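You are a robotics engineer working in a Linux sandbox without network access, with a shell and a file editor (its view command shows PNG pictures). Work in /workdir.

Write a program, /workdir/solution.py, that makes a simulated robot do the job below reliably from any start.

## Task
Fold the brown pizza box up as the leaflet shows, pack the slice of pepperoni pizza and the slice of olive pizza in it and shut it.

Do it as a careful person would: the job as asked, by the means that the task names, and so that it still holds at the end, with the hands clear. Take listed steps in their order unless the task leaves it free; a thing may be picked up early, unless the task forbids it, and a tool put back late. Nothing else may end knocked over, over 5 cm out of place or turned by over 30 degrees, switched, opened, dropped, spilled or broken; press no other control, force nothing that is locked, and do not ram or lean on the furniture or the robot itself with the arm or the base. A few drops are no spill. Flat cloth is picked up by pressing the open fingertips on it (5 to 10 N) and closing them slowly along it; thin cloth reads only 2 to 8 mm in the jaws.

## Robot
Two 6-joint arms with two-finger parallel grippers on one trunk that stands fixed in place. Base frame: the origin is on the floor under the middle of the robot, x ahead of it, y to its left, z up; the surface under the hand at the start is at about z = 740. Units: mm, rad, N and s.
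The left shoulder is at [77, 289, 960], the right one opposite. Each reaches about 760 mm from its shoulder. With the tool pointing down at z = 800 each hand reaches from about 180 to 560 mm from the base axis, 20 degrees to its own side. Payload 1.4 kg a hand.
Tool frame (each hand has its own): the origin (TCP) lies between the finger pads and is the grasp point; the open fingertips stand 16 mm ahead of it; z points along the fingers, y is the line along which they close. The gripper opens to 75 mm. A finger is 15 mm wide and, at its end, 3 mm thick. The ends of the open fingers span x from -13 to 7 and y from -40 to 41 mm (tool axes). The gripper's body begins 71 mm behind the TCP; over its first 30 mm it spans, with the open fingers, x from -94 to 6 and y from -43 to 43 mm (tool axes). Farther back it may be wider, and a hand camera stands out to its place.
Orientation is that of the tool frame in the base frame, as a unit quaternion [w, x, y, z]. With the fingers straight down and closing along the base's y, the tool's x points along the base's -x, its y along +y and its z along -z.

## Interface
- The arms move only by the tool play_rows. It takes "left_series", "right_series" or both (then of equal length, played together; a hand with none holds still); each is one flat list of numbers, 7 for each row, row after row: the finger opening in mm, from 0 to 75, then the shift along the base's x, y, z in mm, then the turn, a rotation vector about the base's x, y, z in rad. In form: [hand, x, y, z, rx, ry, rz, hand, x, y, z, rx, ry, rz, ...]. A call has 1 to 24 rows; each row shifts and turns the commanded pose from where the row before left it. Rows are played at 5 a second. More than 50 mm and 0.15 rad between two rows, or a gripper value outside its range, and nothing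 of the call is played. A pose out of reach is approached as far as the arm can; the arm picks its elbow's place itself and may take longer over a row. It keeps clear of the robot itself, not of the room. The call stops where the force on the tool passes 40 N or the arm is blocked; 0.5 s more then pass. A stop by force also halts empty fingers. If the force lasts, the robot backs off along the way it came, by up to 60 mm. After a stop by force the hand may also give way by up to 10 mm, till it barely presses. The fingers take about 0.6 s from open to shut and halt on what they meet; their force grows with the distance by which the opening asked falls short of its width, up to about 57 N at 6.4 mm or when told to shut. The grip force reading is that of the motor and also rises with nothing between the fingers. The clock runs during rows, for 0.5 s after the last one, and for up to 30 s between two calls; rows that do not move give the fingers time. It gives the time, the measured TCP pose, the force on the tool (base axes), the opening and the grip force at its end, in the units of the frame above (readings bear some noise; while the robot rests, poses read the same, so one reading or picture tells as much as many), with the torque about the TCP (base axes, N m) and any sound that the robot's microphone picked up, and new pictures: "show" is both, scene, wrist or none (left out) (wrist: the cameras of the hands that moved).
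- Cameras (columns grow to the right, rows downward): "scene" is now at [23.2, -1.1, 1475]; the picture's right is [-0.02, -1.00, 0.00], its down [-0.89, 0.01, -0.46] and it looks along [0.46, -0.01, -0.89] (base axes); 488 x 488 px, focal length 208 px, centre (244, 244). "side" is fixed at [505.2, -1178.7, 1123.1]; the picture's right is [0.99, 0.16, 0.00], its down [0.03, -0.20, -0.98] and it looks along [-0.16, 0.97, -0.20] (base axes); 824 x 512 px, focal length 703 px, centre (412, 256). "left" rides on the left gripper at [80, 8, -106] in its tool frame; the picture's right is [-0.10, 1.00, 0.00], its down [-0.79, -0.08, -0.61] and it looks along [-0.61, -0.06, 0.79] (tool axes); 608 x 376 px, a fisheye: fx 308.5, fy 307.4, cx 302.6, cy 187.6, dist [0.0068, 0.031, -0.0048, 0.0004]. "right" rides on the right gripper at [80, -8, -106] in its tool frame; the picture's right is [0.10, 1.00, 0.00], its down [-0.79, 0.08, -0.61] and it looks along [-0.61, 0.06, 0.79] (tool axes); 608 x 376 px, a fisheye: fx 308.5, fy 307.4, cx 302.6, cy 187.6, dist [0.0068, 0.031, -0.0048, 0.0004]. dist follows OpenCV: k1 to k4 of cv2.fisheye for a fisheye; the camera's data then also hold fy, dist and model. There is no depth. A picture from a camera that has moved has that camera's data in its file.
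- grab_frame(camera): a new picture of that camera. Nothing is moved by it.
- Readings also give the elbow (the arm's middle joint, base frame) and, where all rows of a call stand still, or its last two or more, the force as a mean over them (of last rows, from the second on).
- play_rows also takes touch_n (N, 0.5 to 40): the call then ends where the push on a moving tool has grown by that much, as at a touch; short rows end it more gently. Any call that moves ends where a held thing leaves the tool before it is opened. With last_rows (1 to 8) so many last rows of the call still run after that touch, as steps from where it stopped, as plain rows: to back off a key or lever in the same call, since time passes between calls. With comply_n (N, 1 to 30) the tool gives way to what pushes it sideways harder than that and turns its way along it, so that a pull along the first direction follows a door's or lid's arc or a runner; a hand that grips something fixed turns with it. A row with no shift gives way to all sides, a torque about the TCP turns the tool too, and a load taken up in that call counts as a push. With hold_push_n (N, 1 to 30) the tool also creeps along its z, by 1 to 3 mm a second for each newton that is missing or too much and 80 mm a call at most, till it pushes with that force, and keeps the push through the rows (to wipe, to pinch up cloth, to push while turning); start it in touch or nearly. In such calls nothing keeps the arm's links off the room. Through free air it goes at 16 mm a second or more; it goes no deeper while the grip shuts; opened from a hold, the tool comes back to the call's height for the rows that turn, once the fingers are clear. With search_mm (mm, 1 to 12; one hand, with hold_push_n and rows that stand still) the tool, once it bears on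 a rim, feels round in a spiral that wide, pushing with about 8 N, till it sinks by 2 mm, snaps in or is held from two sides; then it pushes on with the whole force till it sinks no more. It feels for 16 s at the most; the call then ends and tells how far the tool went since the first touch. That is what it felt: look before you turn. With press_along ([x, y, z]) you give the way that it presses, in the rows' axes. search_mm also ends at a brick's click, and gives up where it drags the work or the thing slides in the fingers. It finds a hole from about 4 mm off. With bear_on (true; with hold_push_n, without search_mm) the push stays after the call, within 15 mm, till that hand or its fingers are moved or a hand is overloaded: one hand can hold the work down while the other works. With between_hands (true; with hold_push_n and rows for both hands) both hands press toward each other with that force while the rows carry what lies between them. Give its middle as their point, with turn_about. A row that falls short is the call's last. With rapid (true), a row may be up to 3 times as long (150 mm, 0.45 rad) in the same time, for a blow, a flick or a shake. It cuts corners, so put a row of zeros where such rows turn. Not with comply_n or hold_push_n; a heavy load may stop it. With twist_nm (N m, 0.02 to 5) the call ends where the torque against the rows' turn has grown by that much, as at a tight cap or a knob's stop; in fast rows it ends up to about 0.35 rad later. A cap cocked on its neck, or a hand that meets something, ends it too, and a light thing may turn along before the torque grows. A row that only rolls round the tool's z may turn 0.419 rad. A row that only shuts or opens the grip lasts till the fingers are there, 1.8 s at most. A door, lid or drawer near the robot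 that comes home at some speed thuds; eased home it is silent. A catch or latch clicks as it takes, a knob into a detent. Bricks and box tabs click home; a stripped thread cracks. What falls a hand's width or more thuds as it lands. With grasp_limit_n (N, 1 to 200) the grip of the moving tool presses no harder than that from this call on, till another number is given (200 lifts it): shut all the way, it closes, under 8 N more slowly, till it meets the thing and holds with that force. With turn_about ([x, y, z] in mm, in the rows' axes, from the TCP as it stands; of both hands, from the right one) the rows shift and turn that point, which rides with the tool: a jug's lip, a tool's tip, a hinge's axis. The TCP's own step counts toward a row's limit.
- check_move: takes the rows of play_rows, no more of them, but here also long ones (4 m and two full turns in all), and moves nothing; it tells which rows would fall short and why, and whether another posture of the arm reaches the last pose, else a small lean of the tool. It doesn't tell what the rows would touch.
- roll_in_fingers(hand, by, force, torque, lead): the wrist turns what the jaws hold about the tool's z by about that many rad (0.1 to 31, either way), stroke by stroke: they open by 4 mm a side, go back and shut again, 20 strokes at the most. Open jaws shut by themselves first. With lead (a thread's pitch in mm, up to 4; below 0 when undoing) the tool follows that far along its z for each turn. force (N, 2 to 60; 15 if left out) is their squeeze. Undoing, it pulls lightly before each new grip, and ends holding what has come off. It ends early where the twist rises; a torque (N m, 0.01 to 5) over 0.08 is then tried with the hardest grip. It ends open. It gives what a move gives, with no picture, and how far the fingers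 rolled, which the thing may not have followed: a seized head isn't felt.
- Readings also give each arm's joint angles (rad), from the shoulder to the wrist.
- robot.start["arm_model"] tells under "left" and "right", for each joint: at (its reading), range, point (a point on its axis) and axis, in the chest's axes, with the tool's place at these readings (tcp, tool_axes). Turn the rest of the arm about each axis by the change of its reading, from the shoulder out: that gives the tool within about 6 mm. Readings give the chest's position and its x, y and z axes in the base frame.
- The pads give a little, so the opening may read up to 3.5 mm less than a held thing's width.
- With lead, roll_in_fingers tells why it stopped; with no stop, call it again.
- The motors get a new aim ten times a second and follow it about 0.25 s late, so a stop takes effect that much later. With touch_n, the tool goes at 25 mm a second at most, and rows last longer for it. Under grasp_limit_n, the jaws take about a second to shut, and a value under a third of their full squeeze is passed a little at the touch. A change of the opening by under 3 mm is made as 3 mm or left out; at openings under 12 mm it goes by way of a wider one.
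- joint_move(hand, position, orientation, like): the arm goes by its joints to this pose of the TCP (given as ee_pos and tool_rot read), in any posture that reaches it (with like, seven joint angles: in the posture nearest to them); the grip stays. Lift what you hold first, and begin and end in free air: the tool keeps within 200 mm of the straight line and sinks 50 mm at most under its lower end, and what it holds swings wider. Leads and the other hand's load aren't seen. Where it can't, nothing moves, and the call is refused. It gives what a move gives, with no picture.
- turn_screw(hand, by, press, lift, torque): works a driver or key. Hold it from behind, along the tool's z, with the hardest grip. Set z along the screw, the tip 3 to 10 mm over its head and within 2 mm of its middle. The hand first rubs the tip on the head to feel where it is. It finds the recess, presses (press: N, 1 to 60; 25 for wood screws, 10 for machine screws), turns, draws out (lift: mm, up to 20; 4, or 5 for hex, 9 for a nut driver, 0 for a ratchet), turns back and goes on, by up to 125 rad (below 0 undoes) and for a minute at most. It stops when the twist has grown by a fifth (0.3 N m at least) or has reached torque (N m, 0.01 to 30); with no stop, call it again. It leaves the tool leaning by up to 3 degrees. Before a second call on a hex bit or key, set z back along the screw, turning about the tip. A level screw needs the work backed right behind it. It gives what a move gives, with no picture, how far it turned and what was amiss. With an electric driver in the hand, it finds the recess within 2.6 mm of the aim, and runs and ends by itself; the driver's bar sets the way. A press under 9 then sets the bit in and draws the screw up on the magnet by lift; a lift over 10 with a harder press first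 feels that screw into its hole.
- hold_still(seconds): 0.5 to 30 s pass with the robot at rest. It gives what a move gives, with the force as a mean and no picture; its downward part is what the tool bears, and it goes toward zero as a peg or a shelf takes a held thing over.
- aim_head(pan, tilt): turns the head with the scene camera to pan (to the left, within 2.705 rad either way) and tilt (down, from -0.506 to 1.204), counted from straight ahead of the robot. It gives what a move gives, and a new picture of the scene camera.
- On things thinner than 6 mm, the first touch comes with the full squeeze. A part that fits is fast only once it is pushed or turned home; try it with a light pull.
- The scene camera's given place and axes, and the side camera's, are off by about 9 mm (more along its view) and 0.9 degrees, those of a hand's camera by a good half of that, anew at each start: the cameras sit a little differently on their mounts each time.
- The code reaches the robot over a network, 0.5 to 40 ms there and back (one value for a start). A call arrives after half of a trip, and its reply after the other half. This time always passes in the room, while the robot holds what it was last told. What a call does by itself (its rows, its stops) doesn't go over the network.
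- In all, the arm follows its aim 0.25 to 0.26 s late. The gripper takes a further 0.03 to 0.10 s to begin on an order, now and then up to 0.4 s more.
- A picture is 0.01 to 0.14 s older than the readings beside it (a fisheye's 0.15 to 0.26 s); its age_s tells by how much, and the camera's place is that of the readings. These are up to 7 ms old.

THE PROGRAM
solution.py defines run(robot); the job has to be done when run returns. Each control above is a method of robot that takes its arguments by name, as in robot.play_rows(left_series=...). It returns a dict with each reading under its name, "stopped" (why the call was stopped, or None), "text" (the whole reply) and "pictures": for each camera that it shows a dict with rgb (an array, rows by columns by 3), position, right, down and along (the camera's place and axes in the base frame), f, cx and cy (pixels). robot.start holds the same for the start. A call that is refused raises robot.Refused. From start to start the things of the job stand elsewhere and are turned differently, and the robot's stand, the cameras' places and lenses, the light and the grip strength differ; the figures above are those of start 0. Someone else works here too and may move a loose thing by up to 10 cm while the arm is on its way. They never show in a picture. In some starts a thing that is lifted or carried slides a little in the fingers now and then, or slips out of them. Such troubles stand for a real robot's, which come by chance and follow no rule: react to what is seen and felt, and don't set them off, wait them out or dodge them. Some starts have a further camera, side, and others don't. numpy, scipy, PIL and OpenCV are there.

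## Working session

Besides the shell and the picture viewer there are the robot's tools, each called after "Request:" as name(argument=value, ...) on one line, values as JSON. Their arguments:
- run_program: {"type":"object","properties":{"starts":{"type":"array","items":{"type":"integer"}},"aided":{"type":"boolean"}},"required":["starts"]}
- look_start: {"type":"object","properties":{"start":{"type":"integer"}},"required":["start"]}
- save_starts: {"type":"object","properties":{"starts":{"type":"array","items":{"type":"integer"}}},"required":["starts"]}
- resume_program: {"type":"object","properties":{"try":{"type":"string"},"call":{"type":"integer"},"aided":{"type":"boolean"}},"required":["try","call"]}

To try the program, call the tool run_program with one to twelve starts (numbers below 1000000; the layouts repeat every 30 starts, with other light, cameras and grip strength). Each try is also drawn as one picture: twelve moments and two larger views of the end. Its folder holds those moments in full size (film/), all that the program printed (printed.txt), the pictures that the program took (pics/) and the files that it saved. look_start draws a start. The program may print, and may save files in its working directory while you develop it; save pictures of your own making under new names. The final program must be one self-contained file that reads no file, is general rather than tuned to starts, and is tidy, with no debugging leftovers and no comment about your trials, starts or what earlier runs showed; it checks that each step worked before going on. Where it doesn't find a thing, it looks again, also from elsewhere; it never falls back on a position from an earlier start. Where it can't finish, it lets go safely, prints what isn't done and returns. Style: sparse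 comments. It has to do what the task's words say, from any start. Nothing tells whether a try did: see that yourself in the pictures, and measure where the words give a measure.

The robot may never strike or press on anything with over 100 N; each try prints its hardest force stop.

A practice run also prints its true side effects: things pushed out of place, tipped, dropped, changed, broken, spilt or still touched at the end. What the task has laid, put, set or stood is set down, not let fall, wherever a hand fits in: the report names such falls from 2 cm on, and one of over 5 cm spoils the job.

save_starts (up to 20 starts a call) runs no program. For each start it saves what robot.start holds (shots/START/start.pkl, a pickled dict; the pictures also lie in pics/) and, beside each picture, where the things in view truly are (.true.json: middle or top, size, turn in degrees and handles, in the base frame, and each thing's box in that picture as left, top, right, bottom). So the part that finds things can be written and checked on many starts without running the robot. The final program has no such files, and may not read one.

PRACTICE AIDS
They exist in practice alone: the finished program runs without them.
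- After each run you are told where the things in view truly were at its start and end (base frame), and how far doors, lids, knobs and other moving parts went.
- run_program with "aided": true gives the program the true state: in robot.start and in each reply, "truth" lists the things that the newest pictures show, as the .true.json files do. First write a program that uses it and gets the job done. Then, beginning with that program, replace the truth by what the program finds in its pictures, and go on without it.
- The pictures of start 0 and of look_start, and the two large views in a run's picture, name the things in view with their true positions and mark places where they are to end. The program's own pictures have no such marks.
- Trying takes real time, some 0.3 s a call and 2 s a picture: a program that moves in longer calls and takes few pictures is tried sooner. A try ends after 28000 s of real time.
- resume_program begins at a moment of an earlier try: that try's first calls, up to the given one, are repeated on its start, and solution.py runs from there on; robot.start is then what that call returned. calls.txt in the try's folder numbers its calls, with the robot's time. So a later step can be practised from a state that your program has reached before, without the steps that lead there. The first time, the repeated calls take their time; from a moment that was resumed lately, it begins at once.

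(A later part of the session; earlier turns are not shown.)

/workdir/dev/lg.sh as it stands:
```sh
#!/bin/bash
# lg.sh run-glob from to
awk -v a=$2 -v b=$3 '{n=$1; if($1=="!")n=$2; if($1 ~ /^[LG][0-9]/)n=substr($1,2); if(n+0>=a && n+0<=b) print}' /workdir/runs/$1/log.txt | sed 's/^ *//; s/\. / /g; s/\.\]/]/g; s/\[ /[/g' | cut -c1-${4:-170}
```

```bash
cd /workdir && dev/lg.sh 081_start99 596 700 190 | head -150
```

```text
596 travel:1200 r[29 -353 83] lag[0.9 0.4 -1.4] w69.9 g0.1 F[0 -1 0] |  377 150 741 -10.0 0
597 spot_slices:2315 r[30 -352 82] lag[-0.4 -0.3 -0.8] w69.9 g0.1 F[0 -0 1] |  377 150 741 -10.0 0
599 take:2418 r[30 -349 46] lag[1.8 1 0.7] w64.0 g0.1 F[0 1 1] |  377 150 741 -10.0 0
600 take:2418 r[36 -346 48] lag[-3.4 -1.3 -1 ] w64.0 g0.1 F[-1 -2 0] |  377 150 741 -10.0 0
601 take:2418 r[30 -346 48] lag[2.2 -1.2 -0.8] w64.0 g0.1 F[-0 -1 0] |  377 150 741 -10.0 0
602 take:2418 r[31 -346 48] lag[0.5 -0.7 -0.7] w64.0 g0.1 F[-0 -0 0] |  377 150 741 -10.0 0
603 sight:2377 r[31 -346 48] lag[0.5 -0.7 -0.7] w64.0 g0.0 F[0 0 1] |  377 150 741 -10.0 0
G604 pepperoni 0.94 sq0.99 floor 12 moved [1.2 -1.2 -0.3] err [-5.4 -0.6 -0.4] 12.0 0
605 take:2418 r[30 -348 34] lag[3.4 -0.1 -0.8] w64.0 g0.1 F[0 -1 1] |  377 150 741 -10.0 0
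606 take:2418 r[34 -348 33] lag[-0.9 0.1 -0.5] w64.0 g0.1 F[0 -0 1] |  377 150 741 -10.0 0
607 sight:2377 r[34 -348 33] lag[-0.9 0.1 -0.5] w64.0 g0.0 F[0 -0 0] |  377 150 741 -10.0 0
G608 pepperoni 0.94 sq0.99 floor 12 moved [-0.9 -0.9 -0.5] err [-6  -1.8 -0.9] 12.0 0
609 take:2422 r[33 -349 15] lag[0.1 -0.7 0.2] w64.0 g0.1 F[-0 1 1] |  377 150 741 -10.0 0
610 clench:1190 r[33 -348 14] lag[-0.1 -1.2 1.1] w42.0 g4.3 F[-0 0 1] |  377 150 741 -10.0 0
611 clench:1190 r[33 -348 14] lag[-0.1 -1.2 1.1] w42.0 g3.8 F[-1 -0 1] |  377 150 741 -10.0 0
612 clench:1190 r[31 -350 19] lag[2.2 0.4 -0 ] w42.0 g4.3 F[-0 0 -2] |  377 150 741 -10.0 0
613 check_hold:2385 r[34 -350 33] lag[-0.6 0.4 1.7] w42.0 g3.8 F[-0 -0 -1] |  377 150 741 -10.0 0
614 sight:2377 r[33 -350 33] lag[0.1 0.7 1.4] w42.0 g4.0 F[-0 -0 -2] |  377 150 741 -10.0 0
G615 pepperoni 0.91 sq0.88 floor 32 moved [0.1 -1.1  0.7] err [-4  -1.3 -0.5] 31.0 1
616 serve:2399 r[35 -349 83] lag[-2.6 0.8 -0.4] w42.0 g4.3 F[0 -1 -1] |  377 150 741 -10.0 0
! 617 stopped in row 16 (right hand): the held thing left the tool; the commanded pose is now the measured one
617 travel:1200 r[-12 -16 83] lag[-2.3 1.4 2.2] w16.4 g0.1 F[0 0 0] |  377 150 741 -10.0 0
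! 619 FAILED stopped in row 16 (right hand): the held thing lef pack:2372 serve:2399 visit:1213 travel:1200 play:2684 play:1135
620 travel:1200 r[-4 -632 227] lag[-16.7 -9.2 1.4] w0.0 g29.0 F[3 0 0] |  377 150 741 -10.0 0
621 travel:1200 r[-22 -644 228] lag[1.9 3.3 0.1] w0.0 g28.4 F[1 0 1] |  377 150 741 -10.0 0
622 travel:1200 l[-10 16 130] lag[1.3 0.7 0.2] w75.0 g0.1 F[-1 0 1] |  377 150 741 -10.0 0
623 inspect:1887 l[-10 16 130] lag[0.4 0.5 0.2] w75.0 g0.0 F[-1 0 0] |  377 150 741 -10.0 0
L624 l ok0.59 e[-3.5  5  -0 ] 
625 travel:1200 l[-186 298 226] lag[-1.4 -2.9 -0.3] w75.0 g0.0 F[0 1 1] |  377 150 741 -10.0 0
626 travel:1200 r[-8 -426 163] lag[0.9 -0.4 -3.2] w75.0 g0.0 F[1 0 1] |  377 150 741 -10.0 0
627 spot_slices:2315 r[-7 -425 164] lag[-0.1 -1.5 -3.5] w75.0 g0.1 F[1 1 0] |  377 150 741 -10.0 0
629 travel:1200 r[-27 -644 228] lag[2.6 0.3 1.2] w75.0 g0.0 F[-1 -0 -1] |  377 150 741 -10.0 0
630 travel:1200 l[-16 26 159] lag[-0 2.6 2 ] w75.0 g0.1 F[-2 -0 -1] |  377 150 741 -10.0 0
631 spot_slices:2315 l[-15 26 159] lag[-0.7 2.2 2 ] w75.0 g0.1 F[-2 1 -1] |  377 150 741 -10.0 0
633 find_slices:2340 l[-15 26 159] lag[-0.7 2.2 2 ] w75.0 g0.1 F[-2 1 -0] |  377 150 741 -10.0 0
L634 l ok0.33 e[-2.6  5.6 -0 ] back=21+39 BAD
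636 travel:1200 l[90 -33 69] lag[2.1 -2.3 3.2] w44.9 g0.1 F[-2 1 -1] |  377 150 741 -10.0 0
637 pinch:2007 l[95 -34 71] lag[-2.3 -0.8 0.8] w44.9 g0.1 F[-2 1 0] |  377 150 741 -10.0 0
L638 l ok0.67 e[-3.1  4.7 -0.2] back=21+39 BAD
639 pinch:2010 l[86 -32 63] lag[-0.4 -2.2 1.9] w44.9 g0.0 F[2 -1 -1] |  377 150 741 -10.0 0
640 pinch:2010 l[87 -36 68] lag[-1.1 1.4 -3.1] w44.9 g0.1 F[2 -1 0] |  377 150 741 -10.0 0
641 pinch:2010 l[86 -35 63] lag[0.6 -0.2 2.3] w44.9 g0.1 F[0 0 1] |  377 150 741 -10.0 0
642 pinch:2012 l[83 -34 13] lag[3.8 -0.7 1.3] w44.9 g0.1 F[-0 0 0] |  377 150 741 -10.0 0
643 pinch:2012 l[86 -36 12] lag[1.6 1 2 ] w44.9 g0.1 F[-3 1 1] |  377 150 741 -10.0 0
644 pinch:2012 l[88 -36 13] lag[0.3 -1.3 1.4] w44.9 g0.0 F[-1 1 0] |  377 150 741 -10.0 0
645 pinch:2012 l[86 -37 13] lag[1.7 -0.9 1.3] w44.9 g0.0 F[-1 0 1] |  377 150 741 -10.0 0
646 clench:1190 l[84 -35 14] lag[2.6 -0.2 -0.2] w10.9 g0.0 F[-0 0 0] |  377 150 741 -10.0 0
647 clench:1190 l[84 -34 14] lag[2.6 -0.7 0.3] w2.7 g8.9 F[1 -1 1] |  375 151 741 -11.0 0
648 pinch:2016 l[84 -34 14] lag[2.6 -0.7 0.3] w2.3 g28.5 F[1 -1 1] |  375 151 741 -11.0 0
649 carry:1993 l[59 -65 19] lag[-1.5 -0.7 -2.6] w2.3 g27.4 F[3 -1 -2] |  347 126 744 -12.0 1
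650 carry:1993 l[61 -66 18] lag[-0.9 -0.5 -0.3] w2.3 g27.9 F[-2 1 0] |  348 125 743 -11.0 1
651 carry:1999 l[89 -39 83] lag[-1.2 3.1 -3.5] w44.7 g0.1 F[-0 0 -1] |  348 125 741 -11.0 0
L652 l ok0.58 e[-5.4  3.4 -0.1] back=21+39 BAD
653 travel:1200 l[-168 324 227] lag[0.8 0.6 -1.1] w44.7 g0.1 F[1 1 1] |  348 125 741 -11.0 0
654 travel:1200 r[-8 -402 81] lag[0.8 1 -0.4] w69.9 g0.1 F[2 0 -0] |  348 125 741 -11.0 0
655 spot_slices:2315 r[-6 -401 81] lag[-1.9 -0 -0.1] w69.9 g0.1 F[2 0 -0] |  348 125 741 -11.0 0
657 take:2418 r[-13 -406 47] lag[1.5 -0.1 0.1] w64.0 g0.0 F[-0 1 0] |  348 125 741 -11.0 0
658 sight:2377 r[-13 -406 47] lag[1.2 -0.2 0.1] w64.0 g0.1 F[-0 0 1] |  348 125 741 -11.0 0
G659 olive 0.92 sq0.99 floor 12 moved [-0.8  1.1  0.1] err [-7.3 -2.5 -0.4] 12.0 0
660 take:2418 r[-12 -407 34] lag[1.8 0.3 -1.1] w64.0 g0.1 F[1 1 1] |  348 125 741 -11.0 0
661 take:2418 r[-11 -406 31] lag[1.1 0.3 1.6] w64.0 g0.0 F[-1 0 1] |  348 125 741 -11.0 0
662 sight:2377 r[-11 -406 31] lag[1.1 0.3 1.6] w64.0 g0.0 F[-1 1 0] |  348 125 741 -11.0 0
G663 olive 0.92 sq0.99 floor 12 moved [-1.1  1.3 -0.2] err [-5.7 -3.3 -0.6] 12.0 0
664 take:2422 r[-8 -408 15] lag[-0.3 0.9 0 ] w64.0 g0.1 F[-1 0 2] |  348 125 741 -11.0 0
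665 clench:1190 r[-6 -407 14] lag[-2.9 0.1 0.9] w49.6 g5.2 F[-0 0 2] |  348 125 741 -11.0 0
666 clench:1190 r[-6 -407 14] lag[-2.9 0.1 0.9] w49.6 g4.8 F[-0 1 2] |  348 125 741 -11.0 0
667 clench:1190 r[-9 -408 19] lag[0.6 1.4 -0 ] w49.4 g4.2 F[0 1 -1] |  348 125 741 -11.0 0
668 check_hold:2385 r[-10 -408 35] lag[1.2 1.5 -0 ] w49.4 g4.8 F[-1 0 -1] |  348 125 741 -11.0 0
669 sight:2377 r[-11 -408 35] lag[2 1.6 -0.1] w49.4 g4.4 F[-0 0 -1] |  348 125 741 -11.0 0
G670 olive 0.88 sq0.88 floor 33 moved [0.7 -2.8  0.2] err [-5.8 -2.2 -0.3] 33.0 1
! 671 stopped in row 5 (right hand): the held thing left the tool; the commanded pose is now the measured one
671 serve:2399 r[-7 -410 85] lag[0 0.9 -2 ] w36.8 g0.0 F[-0 0 -1] |  348 125 741 -11.0 0
! 673 FAILED stopped in row 5 (right hand): the held thing left pack:2372 serve:2399 visit:1212 play:2684 play:1135
674 lay:2438 r[-8 -409 27] lag[1.8 0.2 -3.2] w0.0 g45.9 F[0 -3 11] |  348 125 741 -11.0 0
675 lay:2438 r[-9 -409 27] lag[2.2 -0.1 -2.7] w0.0 g46.2 F[-0 -3 12] |  348 125 741 -11.0 0
676 lay:2438 r[-9 -409 27] lag[2.2 0.1 -2.7] w0.0 g45.8 F[-0 -1 10] |  348 125 741 -11.0 0
677 lay:2438 r[-9 -409 27] lag[2.2 0.3 -2.7] w0.0 g46.6 F[-0 -3 13] |  348 125 741 -11.0 0
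678 lay:2440 r[-8 -409 24] lag[1.2 -0.1 -7.7] w0.0 g46.0 F[1 -2 17] |  348 125 741 -11.0 0
679 lay:2443 r[-8 -409 27] lag[1.8 0.1 -11.5] w12.0 g0.1 F[-0 -0 3] |  348 125 741 -11.0 0
680 let_go:2562 r[-4 -409 87] lag[-2.2 -0.3 0.8] w12.0 g0.0 F[-1 -0 -1] |  348 125 741 -11.0 0
681 travel:1200 r[9 -612 226] lag[2 0.1 3.2] w12.0 g0.0 F[0 -0 -1] |  348 125 741 -11.0 0
682 travel:1200 l[-15 15 132] lag[5.2 1.8 -1.6] w74.8 g0.0 F[-1 -1 0] |  348 125 741 -11.0 0
683 inspect:1887 l[-13 14 132] lag[3.4 3 -1.3] w74.8 g0.0 F[0 0 1] |  348 125 741 -11.0 0
L684 l ok0.59 e[-3.6  4  -0.1] 
685 travel:1200 l[-169 325 229] lag[0.7 -1.8 -2.2] w74.8 g0.1 F[-1 0 -1] |  348 125 741 -11.0 0
686 travel:1200 r[23 -397 159] lag[0.1 1.9 0.4] w74.8 g0.0 F[1 1 -0] |  348 125 741 -11.0 0
687 spot_slices:2315 r[25 -396 158] lag[-2.1 0.6 0.7] w74.8 g0.1 F[2 0 0] |  348 125 741 -11.0 0
689 travel:1200 r[8 -614 226] lag[1 1.2 3.9] w74.8 g0.0 F[-1 0 -1] |  348 125 741 -11.0 0
690 travel:1200 l[-13 22 166] lag[-3.2 6.3 -4.4] w74.8 g0.1 F[-1 -0 0] |  348 125 741 -11.0 0
691 spot_slices:2315 l[-12 23 166] lag[-4.1 5.8 -4.5] w74.8 g0.1 F[-1 0 0] |  348 125 741 -11.0 0
693 find_slices:2340 l[-12 23 166] lag[-4.1 5.8 -4.5] w74.8 g0.0 F[-1 0 0] |  348 125 741 -11.0 0
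L694 l ok0.52 e[-3.3  4.3 -0.1] 
695 travel:1200 l[-168 325 226] lag[-1 -2.2 0.7] w74.8 g0.0 F[-1 1 1] |  348 125 741 -11.0 0
696 travel:1200 r[-33 -443 159] lag[3 1 0.7] w74.8 g0.1 F[0 0 -0] |  348 125 741 -11.0 0
697 spot_slices:2315 r[-31 -442 158] lag[0.7 0.3 0.8] w74.8 g0.0 F[1 0 0] |  348 125 741 -11.0 0
700 travel:1200 r[3 -414 79] lag[3.5 0.8 3 ] w69.7 g0.1 F[0 -0 1] |  348 125 741 -11.0 0
```

```bash
cd /workdir && for r in runs/081_*; do echo "== $r"; awk '/^STEP 12/{p=1} /^STEP 13/{p=0} p' $r/log.txt | grep -o ' flap=[0-9+-]*' | tr '\n' ' '; echo; awk '/^STEP 15/{p=1} p' $r/log.txt | grep 'tuck_flap\|press_lid' | head -16 | sed 's/.*|//' | awk '{o=""; for(i=1;i<=NF;i++) if($i ~ /^(lid|flap|back)=/) o=o substr($i,1,1) substr($i,index($i,"=")+1); printf "[%s] ", o}'; echo; done
```

```text
== runs/081_start100
 flap=46  flap=18  flap=18-0  flap=71  flap=80  flap=96  flap=50  flap=50-0 
[] [] [] [] [] [b89l67f55] [] [] [] [] [b87l70f64] [f68] [f74] [l74f82] [l77f92] [f94] 
== runs/081_start101
 flap=45  flap=18  flap=18-1  flap=71  flap=77  flap=62  flap=38  flap=38+0  flap=45  flap=115  flap=128  flap=121  flap=67  flap=67-3 
[] [] [] [] [] [b88l70f70] [] [] [] [b90l68f75] [f99] [l70f116] [] [l72] [f119] [l76] 
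== runs/081_start102
 flap=45  flap=18  flap=18-1  flap=69  flap=71  flap=33  flap=33-0  flap=97  flap=104  flap=110  flap=59  flap=59-1 
[] [] [] [] [] [b88l64f63] [] [] [] [l69f74] [] [] [l73f82] [l75f101] [l78] [l80f102] 
== runs/081_start103
 flap=45  flap=18  flap=18-3  flap=71  flap=74  flap=35  flap=35-1  flap=103  flap=109  flap=111  flap=61  flap=61-0 
[] [] [] [] [] [b89l64f68] [] [] [] [] [] [b87l69f74] [] [] [l73f90] [] 
== runs/081_start104
 flap=44  flap=17  flap=17-0  flap=69  flap=71  flap=33  flap=33+1  flap=101  flap=107  flap=109  flap=59  flap=59+1 
[] [] [b87l65f68] [] [] [] [] [] [l69f73] [] [f75] [l73f86] [] [] [l76f100] [] 
== runs/081_start106
 flap=49  flap=20  flap=20-1  flap=77  flap=85  flap=102  flap=53  flap=53-0 
[] [] [b88l69f57] [] [] [] [] [] [f65] [f70] [f72] [b86l74f85] [] [l77f95] [] [l80f99] 
== runs/081_start107
 flap=50  flap=20  flap=20+0  flap=73  flap=81  flap=95  flap=49  flap=49-0 
[] [] [b87l69f54] [] [] [] [] [] [l72f65] [] [b85f69] [l75f83] [l78f95] [f98] [] [l81f101] 
== runs/081_start108
 flap=47  flap=19  flap=19-1  flap=71  flap=57  flap=36  flap=36-0  flap=104  flap=110  flap=113  flap=61  flap=61-0 
[] [] [] [b87l69f68] [] [] [] [] [] [f70] [] [] [l72f90] [] [] [l75f104] 
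== runs/081_start109
 flap=47  flap=19  flap=19-1  flap=73  flap=82  flap=95  flap=49  flap=49+0 
[] [] [l66f54] [] [] [] [] [] [f69] [b89l70f82] [l73f96] [f99] [l78] [] [] [l80f97] 
== runs/081_start91
 flap=47  flap=18  flap=18+1  flap=71  flap=77  flap=67  flap=37  flap=37+1  flap=105  flap=111  flap=59  flap=59+2 
[] [] [] [] [] [b88l67f63] [] [] [] [] [] [l70f66] [l73f80] [l76f94] [f96] [l80f99] 
== runs/081_start97
 flap=47  flap=18  flap=18-1  flap=75  flap=77  flap=36  flap=36+0  flap=40  flap=107  flap=113  flap=62  flap=62+0 
[] [] [b88l66f69] [] [] [] [] [] [l69f73] [l72f87] [] [f89] [l75f106] [] [] [l79] 
== runs/081_start99
 flap=46  flap=18  flap=18+1  flap=68  flap=71  flap=33  flap=33+1  flap=102  flap=108  flap=112  flap=60  flap=60+2 
[] [] [] [] [] [l67f64] [b89] [] [] [] [] [f69] [] [l70f86] [f88] [] 
```

```bash
cd /workdir && dev/lg.sh 081_start101 728 775 230
```

```text
728 travel:1200 l[-92 363 231] lag[3.6 3 -1.3] w44.5 g0.0 F[0 1 1] |  324 118 741 -1.0 0
729 travel:1200 r[1 -52 144] lag[1.9 -1.1 -4.2] w75.0 g0.2 F[-2 -1 -1] |  324 118 741 -1.0 0
730 inspect:1887 r[1 -51 145] lag[2.3 -2.8 -4.9] w75.0 g0.0 F[-2 -2 -0] |  324 118 741 -1.0 0
L731 r ok0.71 e[1.9 -0.7 -0.5] back=22-2 
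732 travel:1200 r[-7 -123 73] lag[3.9 5 6.9] w8.7 g0.0 F[2 0 -1] |  324 118 741 -1.0 0
733 lower_lid:2497 r[-0 -97 58] lag[0.3 -0.5 -3.8] w8.7 g0.0 F[-2 0 1] |  324 118 741 -1.0 0
734 lower_lid:2497 r[1 -97 54] lag[-1.2 -0.2 -0.6] w8.7 g0.1 F[1 -1 1] |  324 118 741 -1.0 0
735 lower_lid:2497 r[-3 -99 52] lag[2.7 1.5 1.5] w8.7 g0.1 F[0 1 0] |  324 118 741 -1.0 0
736 lower_lid:2497 r[-0 -97 53] lag[0.2 0.1 1.2] w8.7 g0.1 F[-1 -2 1] |  324 118 741 -1.0 0
737 lower_lid:2500 r[1 -92 44] lag[-1.5 0.9 2 ] w9.7 g5.3 F[-2 -9 23] |  325 119 741 -1.0 0
738 travel:1200 l[-6 336 80] lag[4.9 3.3 7.4] w0.0 g40.8 F[-2 -1 -1] | fe+=91 325 120 741 -1.0 0
739 lower_lid:2507 l[-1 137 187] lag[0.8 -133.6 -84.7] w0.0 g40.7 F[1 1 0] | back=73 lid=7 325 120 741 -1.0 0
740 lower_lid:2507 l[-5 3 97] lag[5.4 1.1 5.1] w0.0 g41.0 F[0 1 2] | back=90 lid=63 325 120 741 -1.0 0
741 lower_lid:2510 r[-1 -151 47] lag[0.9 0.2 3.5] w8.7 g0.0 F[2 1 -1] |  325 120 741 -1.0 0
742 travel:1200 r[1 -76 184] lag[1.3 -3.3 -0.5] w74.7 g0.0 F[-0 0 -0] |  325 120 741 -1.0 0
743 tuck_flap:2517 r[-1 -78 184] lag[3.6 -0.9 -0.1] w74.7 g0.0 F[0 0 -1] |  325 120 741 -1.0 0
L744 r ok0.84 e[5.1 -1.2 -0.6] lid=64-1 flap=67-4 
745 tuck_flap:2521 r[-3 -69 132] lag[3.1 -0.3 -1 ] w33.5 g0.0 F[0 0 0] |  325 120 741 -1.0 0
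746 tuck_flap:2521 r[0 -71 128] lag[-0.3 1.1 2.3] w33.5 g0.0 F[-0 1 1] |  325 120 741 -1.0 0
747 tuck_flap:2521 r[2 -70 128] lag[-1.7 0.7 1.5] w33.5 g0.1 F[1 1 0] |  325 120 741 -1.0 0
748 tuck_flap:2521 r[0 -73 129] lag[2.9 1 1.4] w33.5 g0.1 F[-0 -0 -0] |  325 120 741 -1.0 0
749 tuck_flap:2524 r[-2 -65 112] lag[1.3 -0.4 -0.9] w33.5 g0.8 F[0 -0 2] | back=88 lid=70 flap=70 325 120 741 -1.0 0
750 tuck_flap:2528 l[-9 102 37] lag[8.5 1.7 4.5] w0.0 g40.6 F[0 1 1] |  325 120 741 -1.0 0
751 tuck_flap:2528 l[-0 102 41] lag[-0.4 -0.2 -1.3] w0.0 g40.5 F[1 1 -1] |  325 120 741 -1.0 0
752 tuck_flap:2530 l[0 96 42] lag[-0.3 -0.7 -0.7] w0.0 g41.0 F[1 1 -1] |  325 120 741 -1.0 0
753 tuck_flap:2534 l[-1 95 42] lag[0.5 1 -0.6] w0.0 g41.0 F[1 2 -1] r[-1 -66 111] lag[1 0.9 2.5] w33.7 g0.3 F[-1 -3 0] | back=90 lid=68 flap=75 325 120 741 -1.0 0
754 tuck_flap:2534 l[0 94 42] lag[-0.1 1.9 -1.2] w0.0 g40.5 F[0 2 -1] r[-1 -62 100] lag[1.4 -1.5 -0.6] w33.8 g0.6 F[-0 -2 1] | flap=99 325 120 741 -1.0 0
755 tuck_flap:2534 l[1 94 42] lag[-0.6 1.8 -1.1] w0.0 g40.3 F[2 2 -1] r[-1 -57 91] lag[1.2 -4.6 -4.5] w33.8 g1.3 F[-1 -3 2] | lid=70 flap=116 325 120 741 -1.0 0
756 tuck_flap:2534 l[1 93 42] lag[-0.7 2.2 -1.1] w0.0 g40.8 F[1 5 -1] r[-2 -57 86] lag[1.5 -4.2 -0 ] w33.9 g1.1 F[0 -2 2] |  325 120 741 -1.0 0
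757 tuck_flap:2534 l[0 93 42] lag[-0.1 2.2 -0.7] w0.0 g40.8 F[0 4 -1] r[-1 -58 84] lag[1.3 -3.8 1.9] w34.0 g1.4 F[0 -3 2] | lid=72 325 120 741 -1.0 0
758 tuck_flap:2534 l[1 92 42] lag[-1 3.1 -1.3] w0.0 g40.4 F[1 4 -2] r[-4 -56 81] lag[3.6 -7.3 -6.5] w33.9 g1.6 F[-1 -3 2] | flap=119 325 119 741 -1.0 0
759 tuck_flap:2534 l[1 92 42] lag[-1 3.2 -1.4] w0.0 g40.7 F[0 4 -2] r[-2 -58 75] lag[2.2 -5.1 -0.7] w34.0 g2.1 F[-0 -3 2] | lid=76 325 119 741 -1.0 0
760 tuck_flap:2534 l[1 92 42] lag[-1 3.1 -1.3] w0.0 g41.1 F[2 2 -1] r[-1 -59 73] lag[1 -3.6 1.2] w34.1 g1.7 F[-1 -1 2] |  325 118 741 -1.0 0
761 tuck_flap:2534 l[1 92 42] lag[-1.5 3.3 -1.3] w0.0 g40.2 F[1 3 -1] r[-3 -58 72] lag[3.5 -6.8 -6.1] w34.1 g2.8 F[-1 -2 2] | lid=77 325 118 741 -1.0 0
762 tuck_flap:2534 l[1 92 42] lag[-1 3.3 -1.4] w0.0 g41.2 F[0 2 -2] r[-2 -60 66] lag[1.7 -4.9 -0.5] w34.1 g2.7 F[-1 -2 2] | lid=80 flap=117 326 118 741 -1.0 0
763 tuck_flap:2534 l[1 92 42] lag[-1 3.3 -1.4] w0.0 g40.4 F[2 2 -1] r[-0 -61 66] lag[0.4 -3.7 -0 ] w34.1 g2.9 F[-1 -1 1] |  326 118 741 -1.0 0
764 press_lid:2543 l[1 95 42] lag[-0.8 0.9 -0.5] w0.0 g40.1 F[1 2 -0] r[-4 -82 54] lag[4.1 17.1 -4.3] w0.0 g15.4 F[1 -4 9] | back=87 lid=92 flap=2 325 117 741 -1.0 0
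765 press_lid:2543 r[-4 -81 55] lag[4.1 16 -5 ] w0.0 g15.3 F[-2 -9 12] |  325 117 741 -1.0 0
766 press_lid:2543 r[-4 -80 55] lag[4.2 14.8 -5.2] w0.0 g15.1 F[-2 -9 14] | flap=-3 325 118 741 -1.0 0
767 shut:2490 l[4 114 95] lag[-3.8 -0.1 -3.6] w0.0 g40.9 F[0 0 -0] r[1 -77 99] lag[-1.4 -1.2 -0.7] w0.0 g16.5 F[-1 1 -1] | lid=78 flap=22 327 132 741 -1.0 0
768 travel:1200 l[-91 360 231] lag[-3.5 1.9 -1.6] w0.0 g41.1 F[-1 0 -2] |  327 132 741 -1.0 0
769 travel:1200 r[-35 -90 189] lag[-1.5 -1.3 -2.2] w75.0 g0.1 F[1 1 1] | lid=55 flap=25 327 133 741 -1.0 0
770 turned_out:1898 r[-38 -93 188] lag[1.3 1 -0.6] w75.0 g0.0 F[2 1 0] |  327 133 741 -1.0 0
L771 recognise 1 [3.8 -2.8 -0.4] back=61/87 lid=45/55 flap=57/25 w+=89/90 w-=91/92
773 travel:1200 r[-41 -49 191] lag[1.3 -0.3 1.6] w75.0 g0.0 F[-1 -1 -0] |  327 133 741 -1.0 0
774 inspect:1887 r[-41 -50 191] lag[2.1 1 1.9] w75.0 g0.2 F[-1 -2 -1] |  327 133 741 -1.0 0
L775 r ok0.53 e[5  -2.2 -0.3] lid=54-11 flap=25+31 BAD
```

```bash
cd /workdir && dev/lg.sh 081_start101 776 830 230; grep -n "def recognise" -A32 src/c_track.py
```

```text
776 travel:1200 r[-7 -123 74] lag[4.1 4.8 6.1] w10.0 g0.2 F[0 0 -1] |  327 133 741 -1.0 0
777 lower_lid:2497 r[-2 -99 53] lag[2.2 1.5 1.2] w10.0 g0.0 F[-1 -1 1] |  327 133 741 -1.0 0
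778 lower_lid:2497 r[2 -97 55] lag[-1.9 -0.8 -0.7] w10.0 g0.1 F[-2 -1 1] |  327 133 741 -1.0 0
779 lower_lid:2497 r[2 -96 54] lag[-1.4 -0.8 -0.1] w10.0 g0.1 F[-1 -1 1] |  327 133 741 -1.0 0
780 lower_lid:2497 r[-1 -98 52] lag[1.6 1.1 2 ] w10.0 g0.1 F[0 -0 1] |  327 133 741 -1.0 0
781 lower_lid:2500 r[1 -92 43] lag[-1.4 1.6 3.1] w11.0 g5.1 F[-3 -9 22] | back=51 327 133 741 -1.0 0
782 travel:1200 l[-3 251 206] lag[2.7 -1.2 4.7] w0.0 g40.7 F[-1 -0 -1] |  327 133 741 -1.0 0
783 lower_lid:2507 l[-2 47 170] lag[2.4 -42.9 -67.6] w0.0 g40.9 F[1 0 1] | back=59 lid=62 327 133 741 -1.0 0
! 784 stopped in row 7 (left hand): the force on the tool passed its limit at 45 N (the readings are from after the 
784 lower_lid:2507 l[0 40 165] lag[-0.3 -35.2 -62.3] w0.0 g0.5 F[-1 2 2] | back=62 w-=91 328 132 741 -1.0 0
! 785 stopped (right hand): the held thing left the tool; the commanded pose is now the measured one
! 786 FAILED stopped in row 7 (left hand): the force on the too shut:2485 lower_lid:2507 play:2684 play:1135
787 let_go:2562 r[5 -112 111] lag[-2.8 -1.5 0.1] w34.3 g0.1 F[0 1 -1] | be+=98 be-=98 328 133 741 -1.0 0
788 let_go:2562 l[-5 58 231] lag[-1.3 -2.1 2.3] w0.0 g0.0 F[0 -0 -1] | lid=56 be-=90 328 133 741 -1.0 0
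789 travel:1200 l[-98 348 225] lag[-0.7 1.8 4.6] w0.0 g0.0 F[-1 -1 -1] | be+=90 328 133 741 -1.0 0
790 travel:1200 r[-16 -71 143] lag[0.2 -5.2 -3.2] w74.2 g0.1 F[-2 -1 0] |  328 133 741 -1.0 0
791 turned_out:1898 r[-18 -76 141] lag[2.6 -0.4 -0.6] w74.2 g0.1 F[-2 -1 -0] |  328 133 741 -1.0 0
L792 recognise None [4.6 -2.7 -0.6] back=61/62 lid=43/56 flap=56/25 w+=89/89 w-=91/91
793 travel:1200 r[13 -90 132] lag[2.3 6.8 4 ] w74.2 g0.1 F[2 1 1] |  328 133 741 -1.0 0
794 travel:1200 r[15 -83 135] lag[0 -0.1 0.9] w74.2 g0.1 F[2 2 0] |  328 133 741 -1.0 0
795 turned_out:1898 r[16 -83 135] lag[-0.5 -0.7 0.7] w74.2 g0.1 F[1 1 0] |  328 133 741 -1.0 0
L796 recognise 1 [1.9 -2.4 -0.4] back=45/62 lid=44/56 flap=58/25 w+=89/89 w-=91/91
798 travel:1200 r[16 -39 143] lag[-0.3 -2.7 0.1] w74.2 g0.0 F[-2 -2 -2] |  328 133 741 -1.0 0
799 inspect:1887 r[14 -43 142] lag[1.7 0.5 0.6] w74.2 g0.1 F[-1 -2 -0] |  328 133 741 -1.0 0
L800 r ok0.60 e[2.7 -4.7 -0.3] lid=56-13 flap=25+20 BAD
801 travel:1200 r[-3 -120 77] lag[0.5 2.2 3 ] w8.6 g0.1 F[-0 0 0] |  328 133 741 -1.0 0
802 lower_lid:2497 r[-2 -98 55] lag[2.5 0.2 -1 ] w8.6 g0.1 F[-1 -1 1] |  328 133 741 -1.0 0
803 lower_lid:2497 r[1 -96 54] lag[-0.9 -0.9 -0.1] w8.6 g0.0 F[-2 -1 1] |  328 133 741 -1.0 0
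804 lower_lid:2497 r[1 -96 54] lag[-1.2 -0.9 -0.2] w8.6 g0.1 F[0 -1 1] |  328 133 741 -1.0 0
805 lower_lid:2497 r[-2 -98 53] lag[1.6 0.8 1.3] w8.6 g0.2 F[0 -1 0] |  328 133 741 -1.0 0
806 lower_lid:2500 r[4 -94 42] lag[-3.9 3.3 3.7] w9.6 g5.2 F[-1 -8 20] |  328 134 741 -1.0 0
807 travel:1200 l[-5 253 203] lag[4 -4.4 7.4] w0.0 g0.1 F[-2 -1 0] |  328 134 741 -1.0 0
808 lower_lid:2507 l[-4 50 166] lag[3.6 -45.9 -63.4] w0.0 g0.2 F[1 1 0] | back=59 lid=62 328 134 741 -1.0 0
! 809 stopped in row 7 (left hand): the force on the tool passed its limit at 45 N (the readings are from after the 
809 lower_lid:2507 l[-2 42 163] lag[2 -37.7 -60.1] w0.1 g0.2 F[-1 2 4] | back=62 328 134 741 -1.0 0
! 811 FAILED stopped in row 7 (left hand): the force on the too shut:2485 lower_lid:2507 play:2684 play:1135
812 let_go:2562 r[6 -115 108] lag[-2.1 -0.5 0.6] w33.7 g0.0 F[-0 1 0] | be+=100 be-=100 328 134 741 -1.0 0
813 let_go:2562 l[-5 61 230] lag[-2.8 -2 1.8] w0.0 g0.1 F[-1 0 -0] | lid=56 be-=90 328 134 741 -1.0 0
814 travel:1200 l[-94 350 224] lag[-0.9 2.1 5.4] w0.0 g0.2 F[-0 -1 -1] |  328 134 741 -1.0 0
815 travel:1200 r[-16 -73 142] lag[0.2 -2.6 -1.3] w75.0 g0.1 F[-2 -1 -0] |  328 134 741 -1.0 0
816 turned_out:1898 r[-18 -78 139] lag[2.5 2.2 1.6] w75.0 g0.0 F[-1 -1 -0] |  328 134 741 -1.0 0
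L817 recognise 1 [4.6 -7.6 -0.5] back=58/62 lid=44/56 flap=47/25 w+=88/89 w-=91/91
819 travel:1200 r[-19 -37 142] lag[1 3 2.2] w75.0 g0.1 F[-1 -2 -0] |  328 134 741 -1.0 0
820 inspect:1887 r[-20 -38 142] lag[1.7 3.8 2.3] w75.0 g0.1 F[-2 -2 -1] |  328 134 741 -1.0 0
L821 r ok0.65 e[5.4 -2  -0.8] lid=56-12 flap=25+17 BAD
822 travel:1200 r[-3 -120 78] lag[0.5 1.9 2.3] w9.7 g0.1 F[2 1 -1] |  328 134 741 -1.0 0
823 lower_lid:2497 r[-3 -100 52] lag[3 2.9 1.4] w9.7 g0.1 F[-1 -1 1] | be+=90 328 134 741 -1.0 0
824 lower_lid:2497 r[1 -96 54] lag[-0.6 -1.2 -0.7] w9.7 g0.1 F[-1 -1 1] |  328 134 741 -1.0 0
825 lower_lid:2497 r[1 -97 54] lag[-0.9 -0.4 -0.1] w9.7 g0.0 F[0 -0 0] |  328 134 741 -1.0 0
826 lower_lid:2497 r[-1 -98 53] lag[0.7 0.6 0.6] w9.7 g0.1 F[-0 1 1] |  328 134 741 -1.0 0
827 lower_lid:2500 r[2 -92 43] lag[-2.2 1.5 2.8] w10.7 g5.3 F[-2 -9 22] |  328 134 741 -1.0 0
828 travel:1200 l[-17 253 201] lag[-3.1 -6.7 10 ] w0.0 g0.0 F[-2 -1 -0] |  328 135 741 -1.0 0
829 lower_lid:2507 l[-22 50 166] lag[1.9 -46.4 -64.4] w0.0 g0.0 F[-1 1 -0] | lid=62 328 135 741 -1.0 0
! 830 stopped in row 8 (left hand): the force on the tool passed its limit at 44 N (the readings are from after the 
830 lower_lid:2507 l[-20 40 160] lag[0.2 -35.8 -57.9] w0.1 g0.6 F[1 3 4] | be-=100 w-=88 328 134 741 -1.0 0
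341:    def recognise(self, view, states, held):
342-        """Which of some sets of folds the picture shows; None if it shows none of them."""
343-        start, fits = (self.x, self.cov), []
344-        for state in states:
345-            self.adopt(start[0].copy(), start[1].copy())
346-            for hinge, (angle, spread) in state.items():
347-                self.expect(hinge, angle, spread)
348-            if self.locate(view, held=held) > 0.3:
349-                fits.append((likeness(view, self.frames(), False), state, self.fixed, self.x, self.cov))
350-        _, state, self.fixed, *fit = max(fits, key=lambda fit: fit[0], default=(0, None, self.fixed, *start))
351-        self.adopt(*fit)
352-        return state
353-
354-    def see_fingertips(self, view):
355-        """The open fingertips in the picture tell where the camera sits on the hand."""
356-        arm = self.arms[view.name]
357-        value = gaussian_filter(view.rgb.max(2).astype("f4"), 0.6)
358-        tips = np.array([[6, sign * (arm.width / 2 + 1), 0] for sign in (-1, 1)])
359-
360-        def predict(x):
361-            view.p, view.r = self.camera(view, x)
362-            p, r = arm.pose(errors=x[self.CAMERAS[arm.side]])
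363-            return view.pixel(p + tips @ r.T).ravel()
364-
365-        seen = []
366-        for u in predict(self.x).reshape(2, 2):
367-            left, top = int(u[0]) - 45, int(u[1]) - 45
368-            patch = cv2.resize(value[top:top + 110, left:left + 90], None, fx=4, fy=4,
369-                               interpolation=cv2.INTER_CUBIC)
370-            level = (np.percentile(patch[-40:], 10) + np.median(patch[:120])) / 2
371-            labels = cv2.connectedComponents((patch < level).astype("u1"))[1]
372-            rows, cols = np.nonzero(labels == np.bincount(labels[-1], minlength=2)[1:].argmax() + 1)
373-            if len(rows) < 500:
```

```bash
cd /workdir && sed -n 120,352p src/c_track.py
```

```text
                band = np.array([at(view.light, wide * share, range(-4, 5)) for share in (0.2, 0.5, 0.8)])
                middle, change = band.mean((0, 1)), 1.5 * band.std(1).mean(0)
            else:
                middle, change = light(0), np.abs(light(-1) - light(1))
            marks[own] = change / (middle + 20) * (warmth(wide / 3 - 1) > 0.25 * middle)
        return marks

    def match(self, view, reach):
        """Search across each edge for its place in the picture."""
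        steps = np.linspace(-1, 1, 41 if reach.max() > 6 else 21)
        offsets = reach[:, None] * steps
        score = self.strength(view, offsets)
        best, rows = (score * (1 - 0.3 * steps ** 2)).argmax(1), np.arange(len(reach))
        found = (score[rows, best] > 0.1) & (np.abs(steps[best]) < 1) & ((self.kind == OUTLINE) | (reach < 12))
        return offsets[rows, best], found


def likeness(view, frames, grooves=True):
    """How well the box in that state explains the picture, in pixels of edge."""
    edges = Edges(view, frames)
    if not len(edges.kind):
        return 0
    offsets = np.tile(np.linspace(-2.5, 2.5, 5), (len(edges.kind), 1))
    support = np.clip(edges.strength(view, offsets).max(1) / 0.2, 0, 1 + 0.6 * (edges.kind == FLUTES)) - 0.5
    support[(edges.kind == OUTLINE) & (sample(view.light, edges.pixel + 4 * edges.side) < 60)] = 0
    lengths = 5 * norm(edges.run, axis=1) * (grooves | (edges.kind != GROOVE))
    return support @ lengths + view.solid[silhouette(view, frames) > 0].sum() / 6


def misfit(view, frames):
    """The share of the box's outline at which card is missing or runs on."""
    mask, size = silhouette(view, frames), np.ones((11, 11), "u1")
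    inner, outer = cv2.erode(mask, size), cv2.dilate(mask, size)
    inner, outer = view.tint[inner > cv2.erode(inner, None)], view.tint[cv2.dilate(outer, None) > outer]
    return ((inner < -0.7).sum() + (outer > 1.3).sum() + 30) / (np.count_nonzero(np.r_[inner, outer]) + 30)


def slide_to_fit(view, place, folds, doubtful, span):
    """The place within a span at which the box's outline fits the picture best."""
    edges = Edges(view, panel_frames(place, folds), doubtful, -span * 3)
    spots, gain = edges.point[edges.outline], edges.gain[edges.outline]
    spots, out = (spots - vec(*place[:2], TABLE)) @ turn(Z, place[2]), unit(gain) @ turn(Z, place[2])
    if len(spots) < 20:
        return place
    size, step = vec(1, 1, 1 / 170), max(8, span / 7)
    widths = np.resize([2.5, 5, step], len(spots))[:, None]
    fit = contrast(view, view.brown, spots - out * widths, spots + out * widths)
    seeds = place + grid(*[np.arange(-span, span + 1, step)] * 3) * size
    return best_place(lambda places: fit(places) - norm((places - place) / size, axis=-1) / span / 50,
                      seeds, size * step / 2)[0]


class Tracker:
    """A Kalman filter over the box's place and folds and the errors of arms and cameras."""

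    PLACE, FOLDS = slice(0, 3), slice(3, 17)
    CAMERAS = {"left": slice(17, 44), "right": slice(44, 71), "scene": slice(71, 77)}

    def __init__(self, arms):
        self.arms, self.fixed = arms, set(HINGES)
        spread = np.r_[15, 15, 0.05, np.full(14, 1e-3), Arm.SPREAD, Arm.SPREAD,
                       9, 9, 14, np.full(3, 0.015)]
        self.adopt(np.r_[np.zeros(17), Arm.MEAN, Arm.MEAN, np.zeros(6)], np.diag(spread ** 2))

    def adopt(self, x, cov):
        self.x, self.cov = x, cov
        for side, arm in self.arms.items():
            arm.errors = x[self.CAMERAS[side]].copy()

    @property
    def place(self):
        return self.x[self.PLACE].copy()

    @property
    def folds(self):
        return self.x[self.FOLDS].copy()

    def frames(self):
        return panel_frames(self.x[self.PLACE], self.x[self.FOLDS])

    def angle(self, name):
        return deg(self.x[3 + HINGES.index(name)])

    def spread(self, name):
        return deg(np.sqrt(np.diag(self.cov)[3 + HINGES.index(name)]))

    def expect(self, name, angle, spread):
        i = 3 + HINGES.index(name)
        self.x[i], self.cov[i], self.cov[:, i] = rad(angle), 0, 0
        self.cov[i, i] = rad(spread) ** 2
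        self.fixed = self.fixed - {name} if spread else self.fixed | {name}

    def loosen(self, shift):
        self.cov[:3, :3] += np.diag(vec(shift, shift, shift / 150) ** 2)

    def camera(self, view, x):
        errors, play = x[self.CAMERAS[view.name]], np.r_[x[77:], np.zeros(6)][:6]
        if view.name in self.arms:
            arm = self.arms[view.name]
            return arm.camera(arm.q + play, errors)
        return view.given[0] + errors[:3], rot_exp(errors[3:]) @ view.given[1]

    def aim(self, view):
        view.p, view.r = self.camera(view, self.x)
        return view

    def camera_twists(self, view, x):
        p, r = self.camera(view, x)
        twists = np.zeros((len(x), 6))
        for i in [*range(77)[self.CAMERAS[view.name]], *range(77, len(x))]:
            p1, r1 = self.camera(view, x + 1e-4 * (np.arange(len(x)) == i))
            spin = rot_log(r1 @ r.T) / 1e-4
            twists[i] = -np.r_[(p1 - p) / 1e-4 + cross(p, spin), spin]
        return twists

    def jacobian(self, edges, frames, twists):
        """How each edge shifts across itself with the state."""
        twists[:3] = [*X, 0, 0, 0], [*Y, 0, 0, 0], [*cross(frames["base"][0], Z), *Z]
        for i, name in enumerate(HINGES):
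            (p, r), (_, pivot, outward, _) = frames[name], PANELS[name]
            axis = r @ cross(outward, Z)
            twists[3 + i] = np.r_[cross(p + r @ pivot, axis), axis]
        jac = np.c_[edges.gain, cross(edges.point, edges.gain)] @ twists.T
        jac[:, self.FOLDS] *= CARRIES[edges.panel]
        return jac

    def update(self, view, hint, without=()):
        """Fit the state to the edges in a picture, in which the box seems to have that place."""
        prior = np.r_[self.x, np.zeros(6)]
        cov = np.diag(np.r_[np.zeros(77), np.full(6, 0.002 ** 2)])
        cov[:77, :77] = self.cov
        root = np.linalg.cholesky(cov + 1e-14 * np.eye(83))
        x, twists = prior, self.camera_twists(view, prior)
        for share in (None, 0.8, 0.5, 0.3, 0.15, 0, 0):
            view.p, view.r = self.camera(view, x)
            frames = panel_frames(x[self.PLACE], x[self.FOLDS])
            edges = Edges(view, frames, without)
            if len(edges.panel) < 12:
                return edges.panel, edges.panel < 0
            slopes = self.jacobian(edges, frames, twists)
            jac = slopes @ root
            if share is None:
                shift = slopes[:, :3] @ (hint - x[:3])
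                found, reach, miss = 1, 20, 0 * shift
            else:
                near = np.maximum(1.6 * norm(edges.gain, axis=1), 3)
                reach = np.maximum(np.minimum(norm(jac, axis=1), 7 * near) * share, near)
                miss, found = shift, _ = edges.match(view, reach)
            wanted = shift + slopes @ (x - prior)
            for power in (1, 1, 2, 2):
                weight = found / (1 + (miss * 3 / reach) ** 2) ** power / (reach / 2) ** 2
                weight *= np.where(edges.kind == STEP, 0.3, 1)
                info = np.eye(83) + (jac.T * weight) @ jac
                step = np.linalg.solve(info, (jac.T * weight) @ wanted)
                miss = wanted - jac @ step
            x = prior + root @ step
        view.p, view.r = self.camera(view, x)
        self.adopt(x[:77], (root @ np.linalg.solve(info, root.T))[:77, :77])
        return edges.panel, found & (np.abs(miss) < reach / 2)

    def calibrate(self, view, span):
        """Learn a camera's errors from a picture of the box at rest, if it fits."""
        before = self.x, self.cov
        _, good = self.update(view, slide_to_fit(self.aim(view), self.place, self.folds, (), span))
        if good.sum() / (len(good) + 5) - 2 * misfit(view, self.frames()) > 0.4:
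            return True
        self.adopt(*before)
        return False

    def scan(self, view, hinge):
        """Try a fold at every angle, and take the one that the picture speaks for."""
        folds, usual, spread = self.folds, self.angle(hinge), self.spread(hinge)
        angles, marks = np.r_[usual, np.arange(0, 118, 3)], []
        for angle in angles:
            folds[HINGES.index(hinge)] = rad(angle)
            marks.append(likeness(view, panel_frames(self.place, folds), False))
        marks = marks - 8 * np.log1p(((angles - usual) / max(spread, 3)) ** 2)
        self.x[3 + HINGES.index(hinge)] = rad(angles[marks.argmax()])
        return self.angle(hinge)

    def explain(self, view, place, hinges):
        """Starting from a place, search for the doubtful folds, and fit all to the edges."""
        self.loosen(norm((place - self.place) * vec(1, 1, 150)))
        self.x[:3], before = place, (np.r_[place, self.x[3:]], self.cov.copy())
        if hinges:
            self.update(view, place, hinges)
            place, angles = self.place, [self.scan(view, hinge) for hinge in hinges]
            self.adopt(*before)
            for hinge, angle in zip(hinges, angles):
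                self.expect(hinge, angle, max(self.spread(hinge), 6))
        panels, good = self.update(view, place)
        missed = [hinge for i, hinge in enumerate(HINGES, 1) if hinge not in self.fixed
                  and 4 + good[panels == i].sum() < 0.55 * (panels == i).sum()]
        quality = good.sum() / (len(good) + 5) - 2 * misfit(view, self.frames())
        return Fit(likeness(view, self.frames()), quality, self.x, self.cov, missed)

    def locate(self, view, hinges=(), held=False):
        """Find the box in a picture, first near where it was; tells how well that went."""
        for i, hinge in enumerate(HINGES, 3):
            self.cov[i, i] += rad(0.3 + (self.x[i] > 0.1)) ** 2 * (hinge not in self.fixed)
        start = self.x, self.cov

        def attempt(best, span, hinges):
            self.adopt(start[0].copy(), start[1].copy())
            place = best.x[:3] if best else self.place
            if span:
                place = slide_to_fit(self.aim(view), self.place, self.folds, hinges, span)
            fit = self.explain(view, place, hinges)
            return best if best and best.mark + 30 + span > fit.mark else fit

        best = attempt(None, 0, hinges)
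        for span, enough in [(16, 0.75)] if held else [(32, 0.75), (126, 0.5)]:
            if best.quality < enough:
                best = attempt(best, span, hinges)
        if set(best.missed) - set(hinges) and not held:
            refolded = attempt(best, 0, [hinge for hinge in HINGES if hinge in (*hinges, *best.missed)])
            best = refolded if best.quality > 0.15 or refolded.quality > 0.5 else best
        self.adopt(*(best[2:4] if best.quality > 0.3 else start))
        self.aim(view)
        return best.quality

    def recognise(self, view, states, held):
        """Which of some sets of folds the picture shows; None if it shows none of them."""
        start, fits = (self.x, self.cov), []
        for state in states:
            self.adopt(start[0].copy(), start[1].copy())
            for hinge, (angle, spread) in state.items():
                self.expect(hinge, angle, spread)
            if self.locate(view, held=held) > 0.3:
                fits.append((likeness(view, self.frames(), False), state, self.fixed, self.x, self.cov))
        _, state, self.fixed, *fit = max(fits, key=lambda fit: fit[0], default=(0, None, self.fixed, *start))
        self.adopt(*fit)
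        return state
```

```bash
cd /workdir && dev/lg.sh 081_start102 98 112 190; echo; dev/lg.sh 081_start102 134 145 190; echo; dev/lg.sh 081_start107 56 68 190
```

```text
98 carry:1993 l[-22 63 4] lag[1.9 1 -2.3] w74.8 g0.1 F[-2 -2 6] |  337 275 741 -33.0 0
99 carry:1993 l[-20 65 3] lag[0.3 -0.8 -0.7] w74.8 g0.1 F[-0 -1 15] |  340 276 741 -34.0 0
100 carry:1999 l[-34 35 63] lag[-2.9 0.3 1.1] w75.1 g0.1 F[-0 0 -1] |  340 276 742 -34.0 0
L101 l ok0.80 e[-4.1 -0.3  0.3] 
102 travel:1200 l[105 -2 75] lag[-1.9 2.8 0.1] w75.1 g0.1 F[-1 -1 -0] |  340 276 742 -34.0 0
103 crease:2029 l[148 -3 74] lag[-2.7 3.2 -0.8] w75.1 g0.0 F[-2 -0 0] |  340 276 742 -34.0 0
L104 l ok0.85 e[-3.9 -0.4  0.2] s+=25-1 
105 stroke:2053 l[99 1 13] lag[0.5 -0.6 1.4] w75.1 g0.1 F[0 -0 0] |  340 276 742 -34.0 0
106 stroke:2053 l[102 2 14] lag[-1.8 0.2 -0.1] w75.1 g0.0 F[-2 -2 0] |  340 276 742 -34.0 0
107 stroke:2053 l[100 3 14] lag[-0.8 -0.3 -0.3] w75.1 g0.1 F[-2 -0 0] |  340 276 742 -34.0 0
108 stroke:2061 l[91 -1 -2] lag[6.6 0.7 2.6] w69.7 g7.3 F[3 2 15] |  340 275 741 -33.0 0
! 109 stopped in row 18 (left hand): the force on the tool passed its limit at 40 N (the readings are from after the
109 stroke:2075 l[88 -2 11] lag[-2.7 1.5 5.9] w54.1 g2.9 F[-1 1 7] | s+=54 335 280 741 -34.0 0
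! 111 FAILED stopped in row 18 (left hand): the force on the to raise_side:2608 crease:2039 stroke:2075 play:2684 play:1135
112 let_go:2562 l[85 -1 88] lag[-5.5 0.7 -2.1] w75.1 g0.1 F[1 -0 -2] | s+=27 324 289 742 -35.0 0

134 stroke:2075 l[75 28 9] lag[5.6 2.7 7.2] w44.2 g0.9 F[5 1 16] | s+=69 295 311 741 -35.0 0
135 crease:2029 l[146 29 75] lag[-0.3 0.9 -1.2] w74.8 g0.1 F[-1 -1 0] | s+=35 294 313 742 -35.0 0
L136 l ok0.84 e[-3.8 -1.3  0.5] s+=35-1 
137 stroke:2053 l[95 28 15] lag[0.2 2.3 -0.9] w74.8 g0.1 F[0 -0 0] |  294 313 742 -35.0 0
138 stroke:2053 l[98 32 14] lag[-2.2 -1.4 0.2] w74.8 g0.1 F[-0 -0 0] |  294 313 742 -35.0 0
139 stroke:2053 l[93 28 12] lag[2.8 2.4 1 ] w74.8 g0.1 F[1 2 -1] |  294 313 742 -35.0 0
140 stroke:2053 l[94 29 14] lag[1.5 1 -0.7] w74.8 g0.0 F[-0 -1 -0] |  294 313 742 -35.0 0
141 stroke:2065 l[90 29 -0] lag[2.8 1.4 1.9] w71.4 g0.0 F[3 2 20] |  294 313 741 -35.0 0
! 142 stopped in row 23 (left hand): the force on the tool passed its limit at 40 N (the readings are from after the
142 stroke:2075 l[79 30 14] lag[-0.6 0.6 1.4] w40.5 g1.6 F[-1 0 2] | s+=57 275 328 741 -36.0 0
! 144 FAILED stopped in row 23 (left hand): the force on the to raise_side:2608 crease:2039 stroke:2075 play:2684 play:1135
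145 let_go:2562 l[68 31 86] lag[-2.6 -1.7 -0.9] w65.3 g0.1 F[-0 0 -1] | s+=35 274 329 742 -36.0 0

56 stroke:2053 l[103 -30 11] lag[0.6 -0.3 -0.5] w75.0 g0.0 F[1 0 1] |  309 186 741 -5.0 0
57 stroke:2061 l[104 -31 -0] lag[-2.5 1.3 0.1] w55.2 g4.7 F[3 -1 16] | s+=2 309 186 741 -5.0 0
58 stroke:2075 l[92 -27 11] lag[7.7 -3.1 6.3] w50.0 g0.0 F[4 -0 17] | s+=3 307 186 741 -5.0 0
59 crease:2029 l[144 -29 75] lag[0.8 -1.2 -1.6] w74.8 g0.1 F[-2 1 -0] |  307 186 742 -5.0 0
L60 l ok0.69 e[-0  -0.9  0.1] s+=3-3 
61 stroke:2053 l[102 -29 11] lag[1.4 -0.9 -0.5] w74.8 g0.1 F[0 -0 0] |  307 186 742 -5.0 0
62 stroke:2053 l[104 -30 9] lag[-0.2 -0.2 1.8] w74.8 g0.0 F[-2 0 1] |  307 186 742 -5.0 0
63 stroke:2053 l[103 -32 10] lag[1.6 1.1 0.5] w74.8 g0.0 F[-0 0 -1] |  307 186 742 -5.0 0
64 stroke:2053 l[104 -31 11] lag[0.3 -0.4 0.1] w74.8 g0.1 F[-0 0 -1] |  307 186 742 -5.0 0
65 stroke:2061 l[104 -31 -0] lag[-1.7 1.5 0.2] w56.8 g7.2 F[2 -2 16] |  307 186 741 -5.0 0
! 66 stopped in row 13 (left hand): the force on the tool passed its limit at 40 N (the readings are from after the
66 stroke:2075 l[103 -30 9] lag[-3.1 -0.3 7.6] w51.0 g0.0 F[-0 0 3] |  305 186 741 -6.0 0
! 68 FAILED stopped in row 13 (left hand): the force on the to raise_side:2608 crease:2039 stroke:2075 play:2684 play:1135
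```

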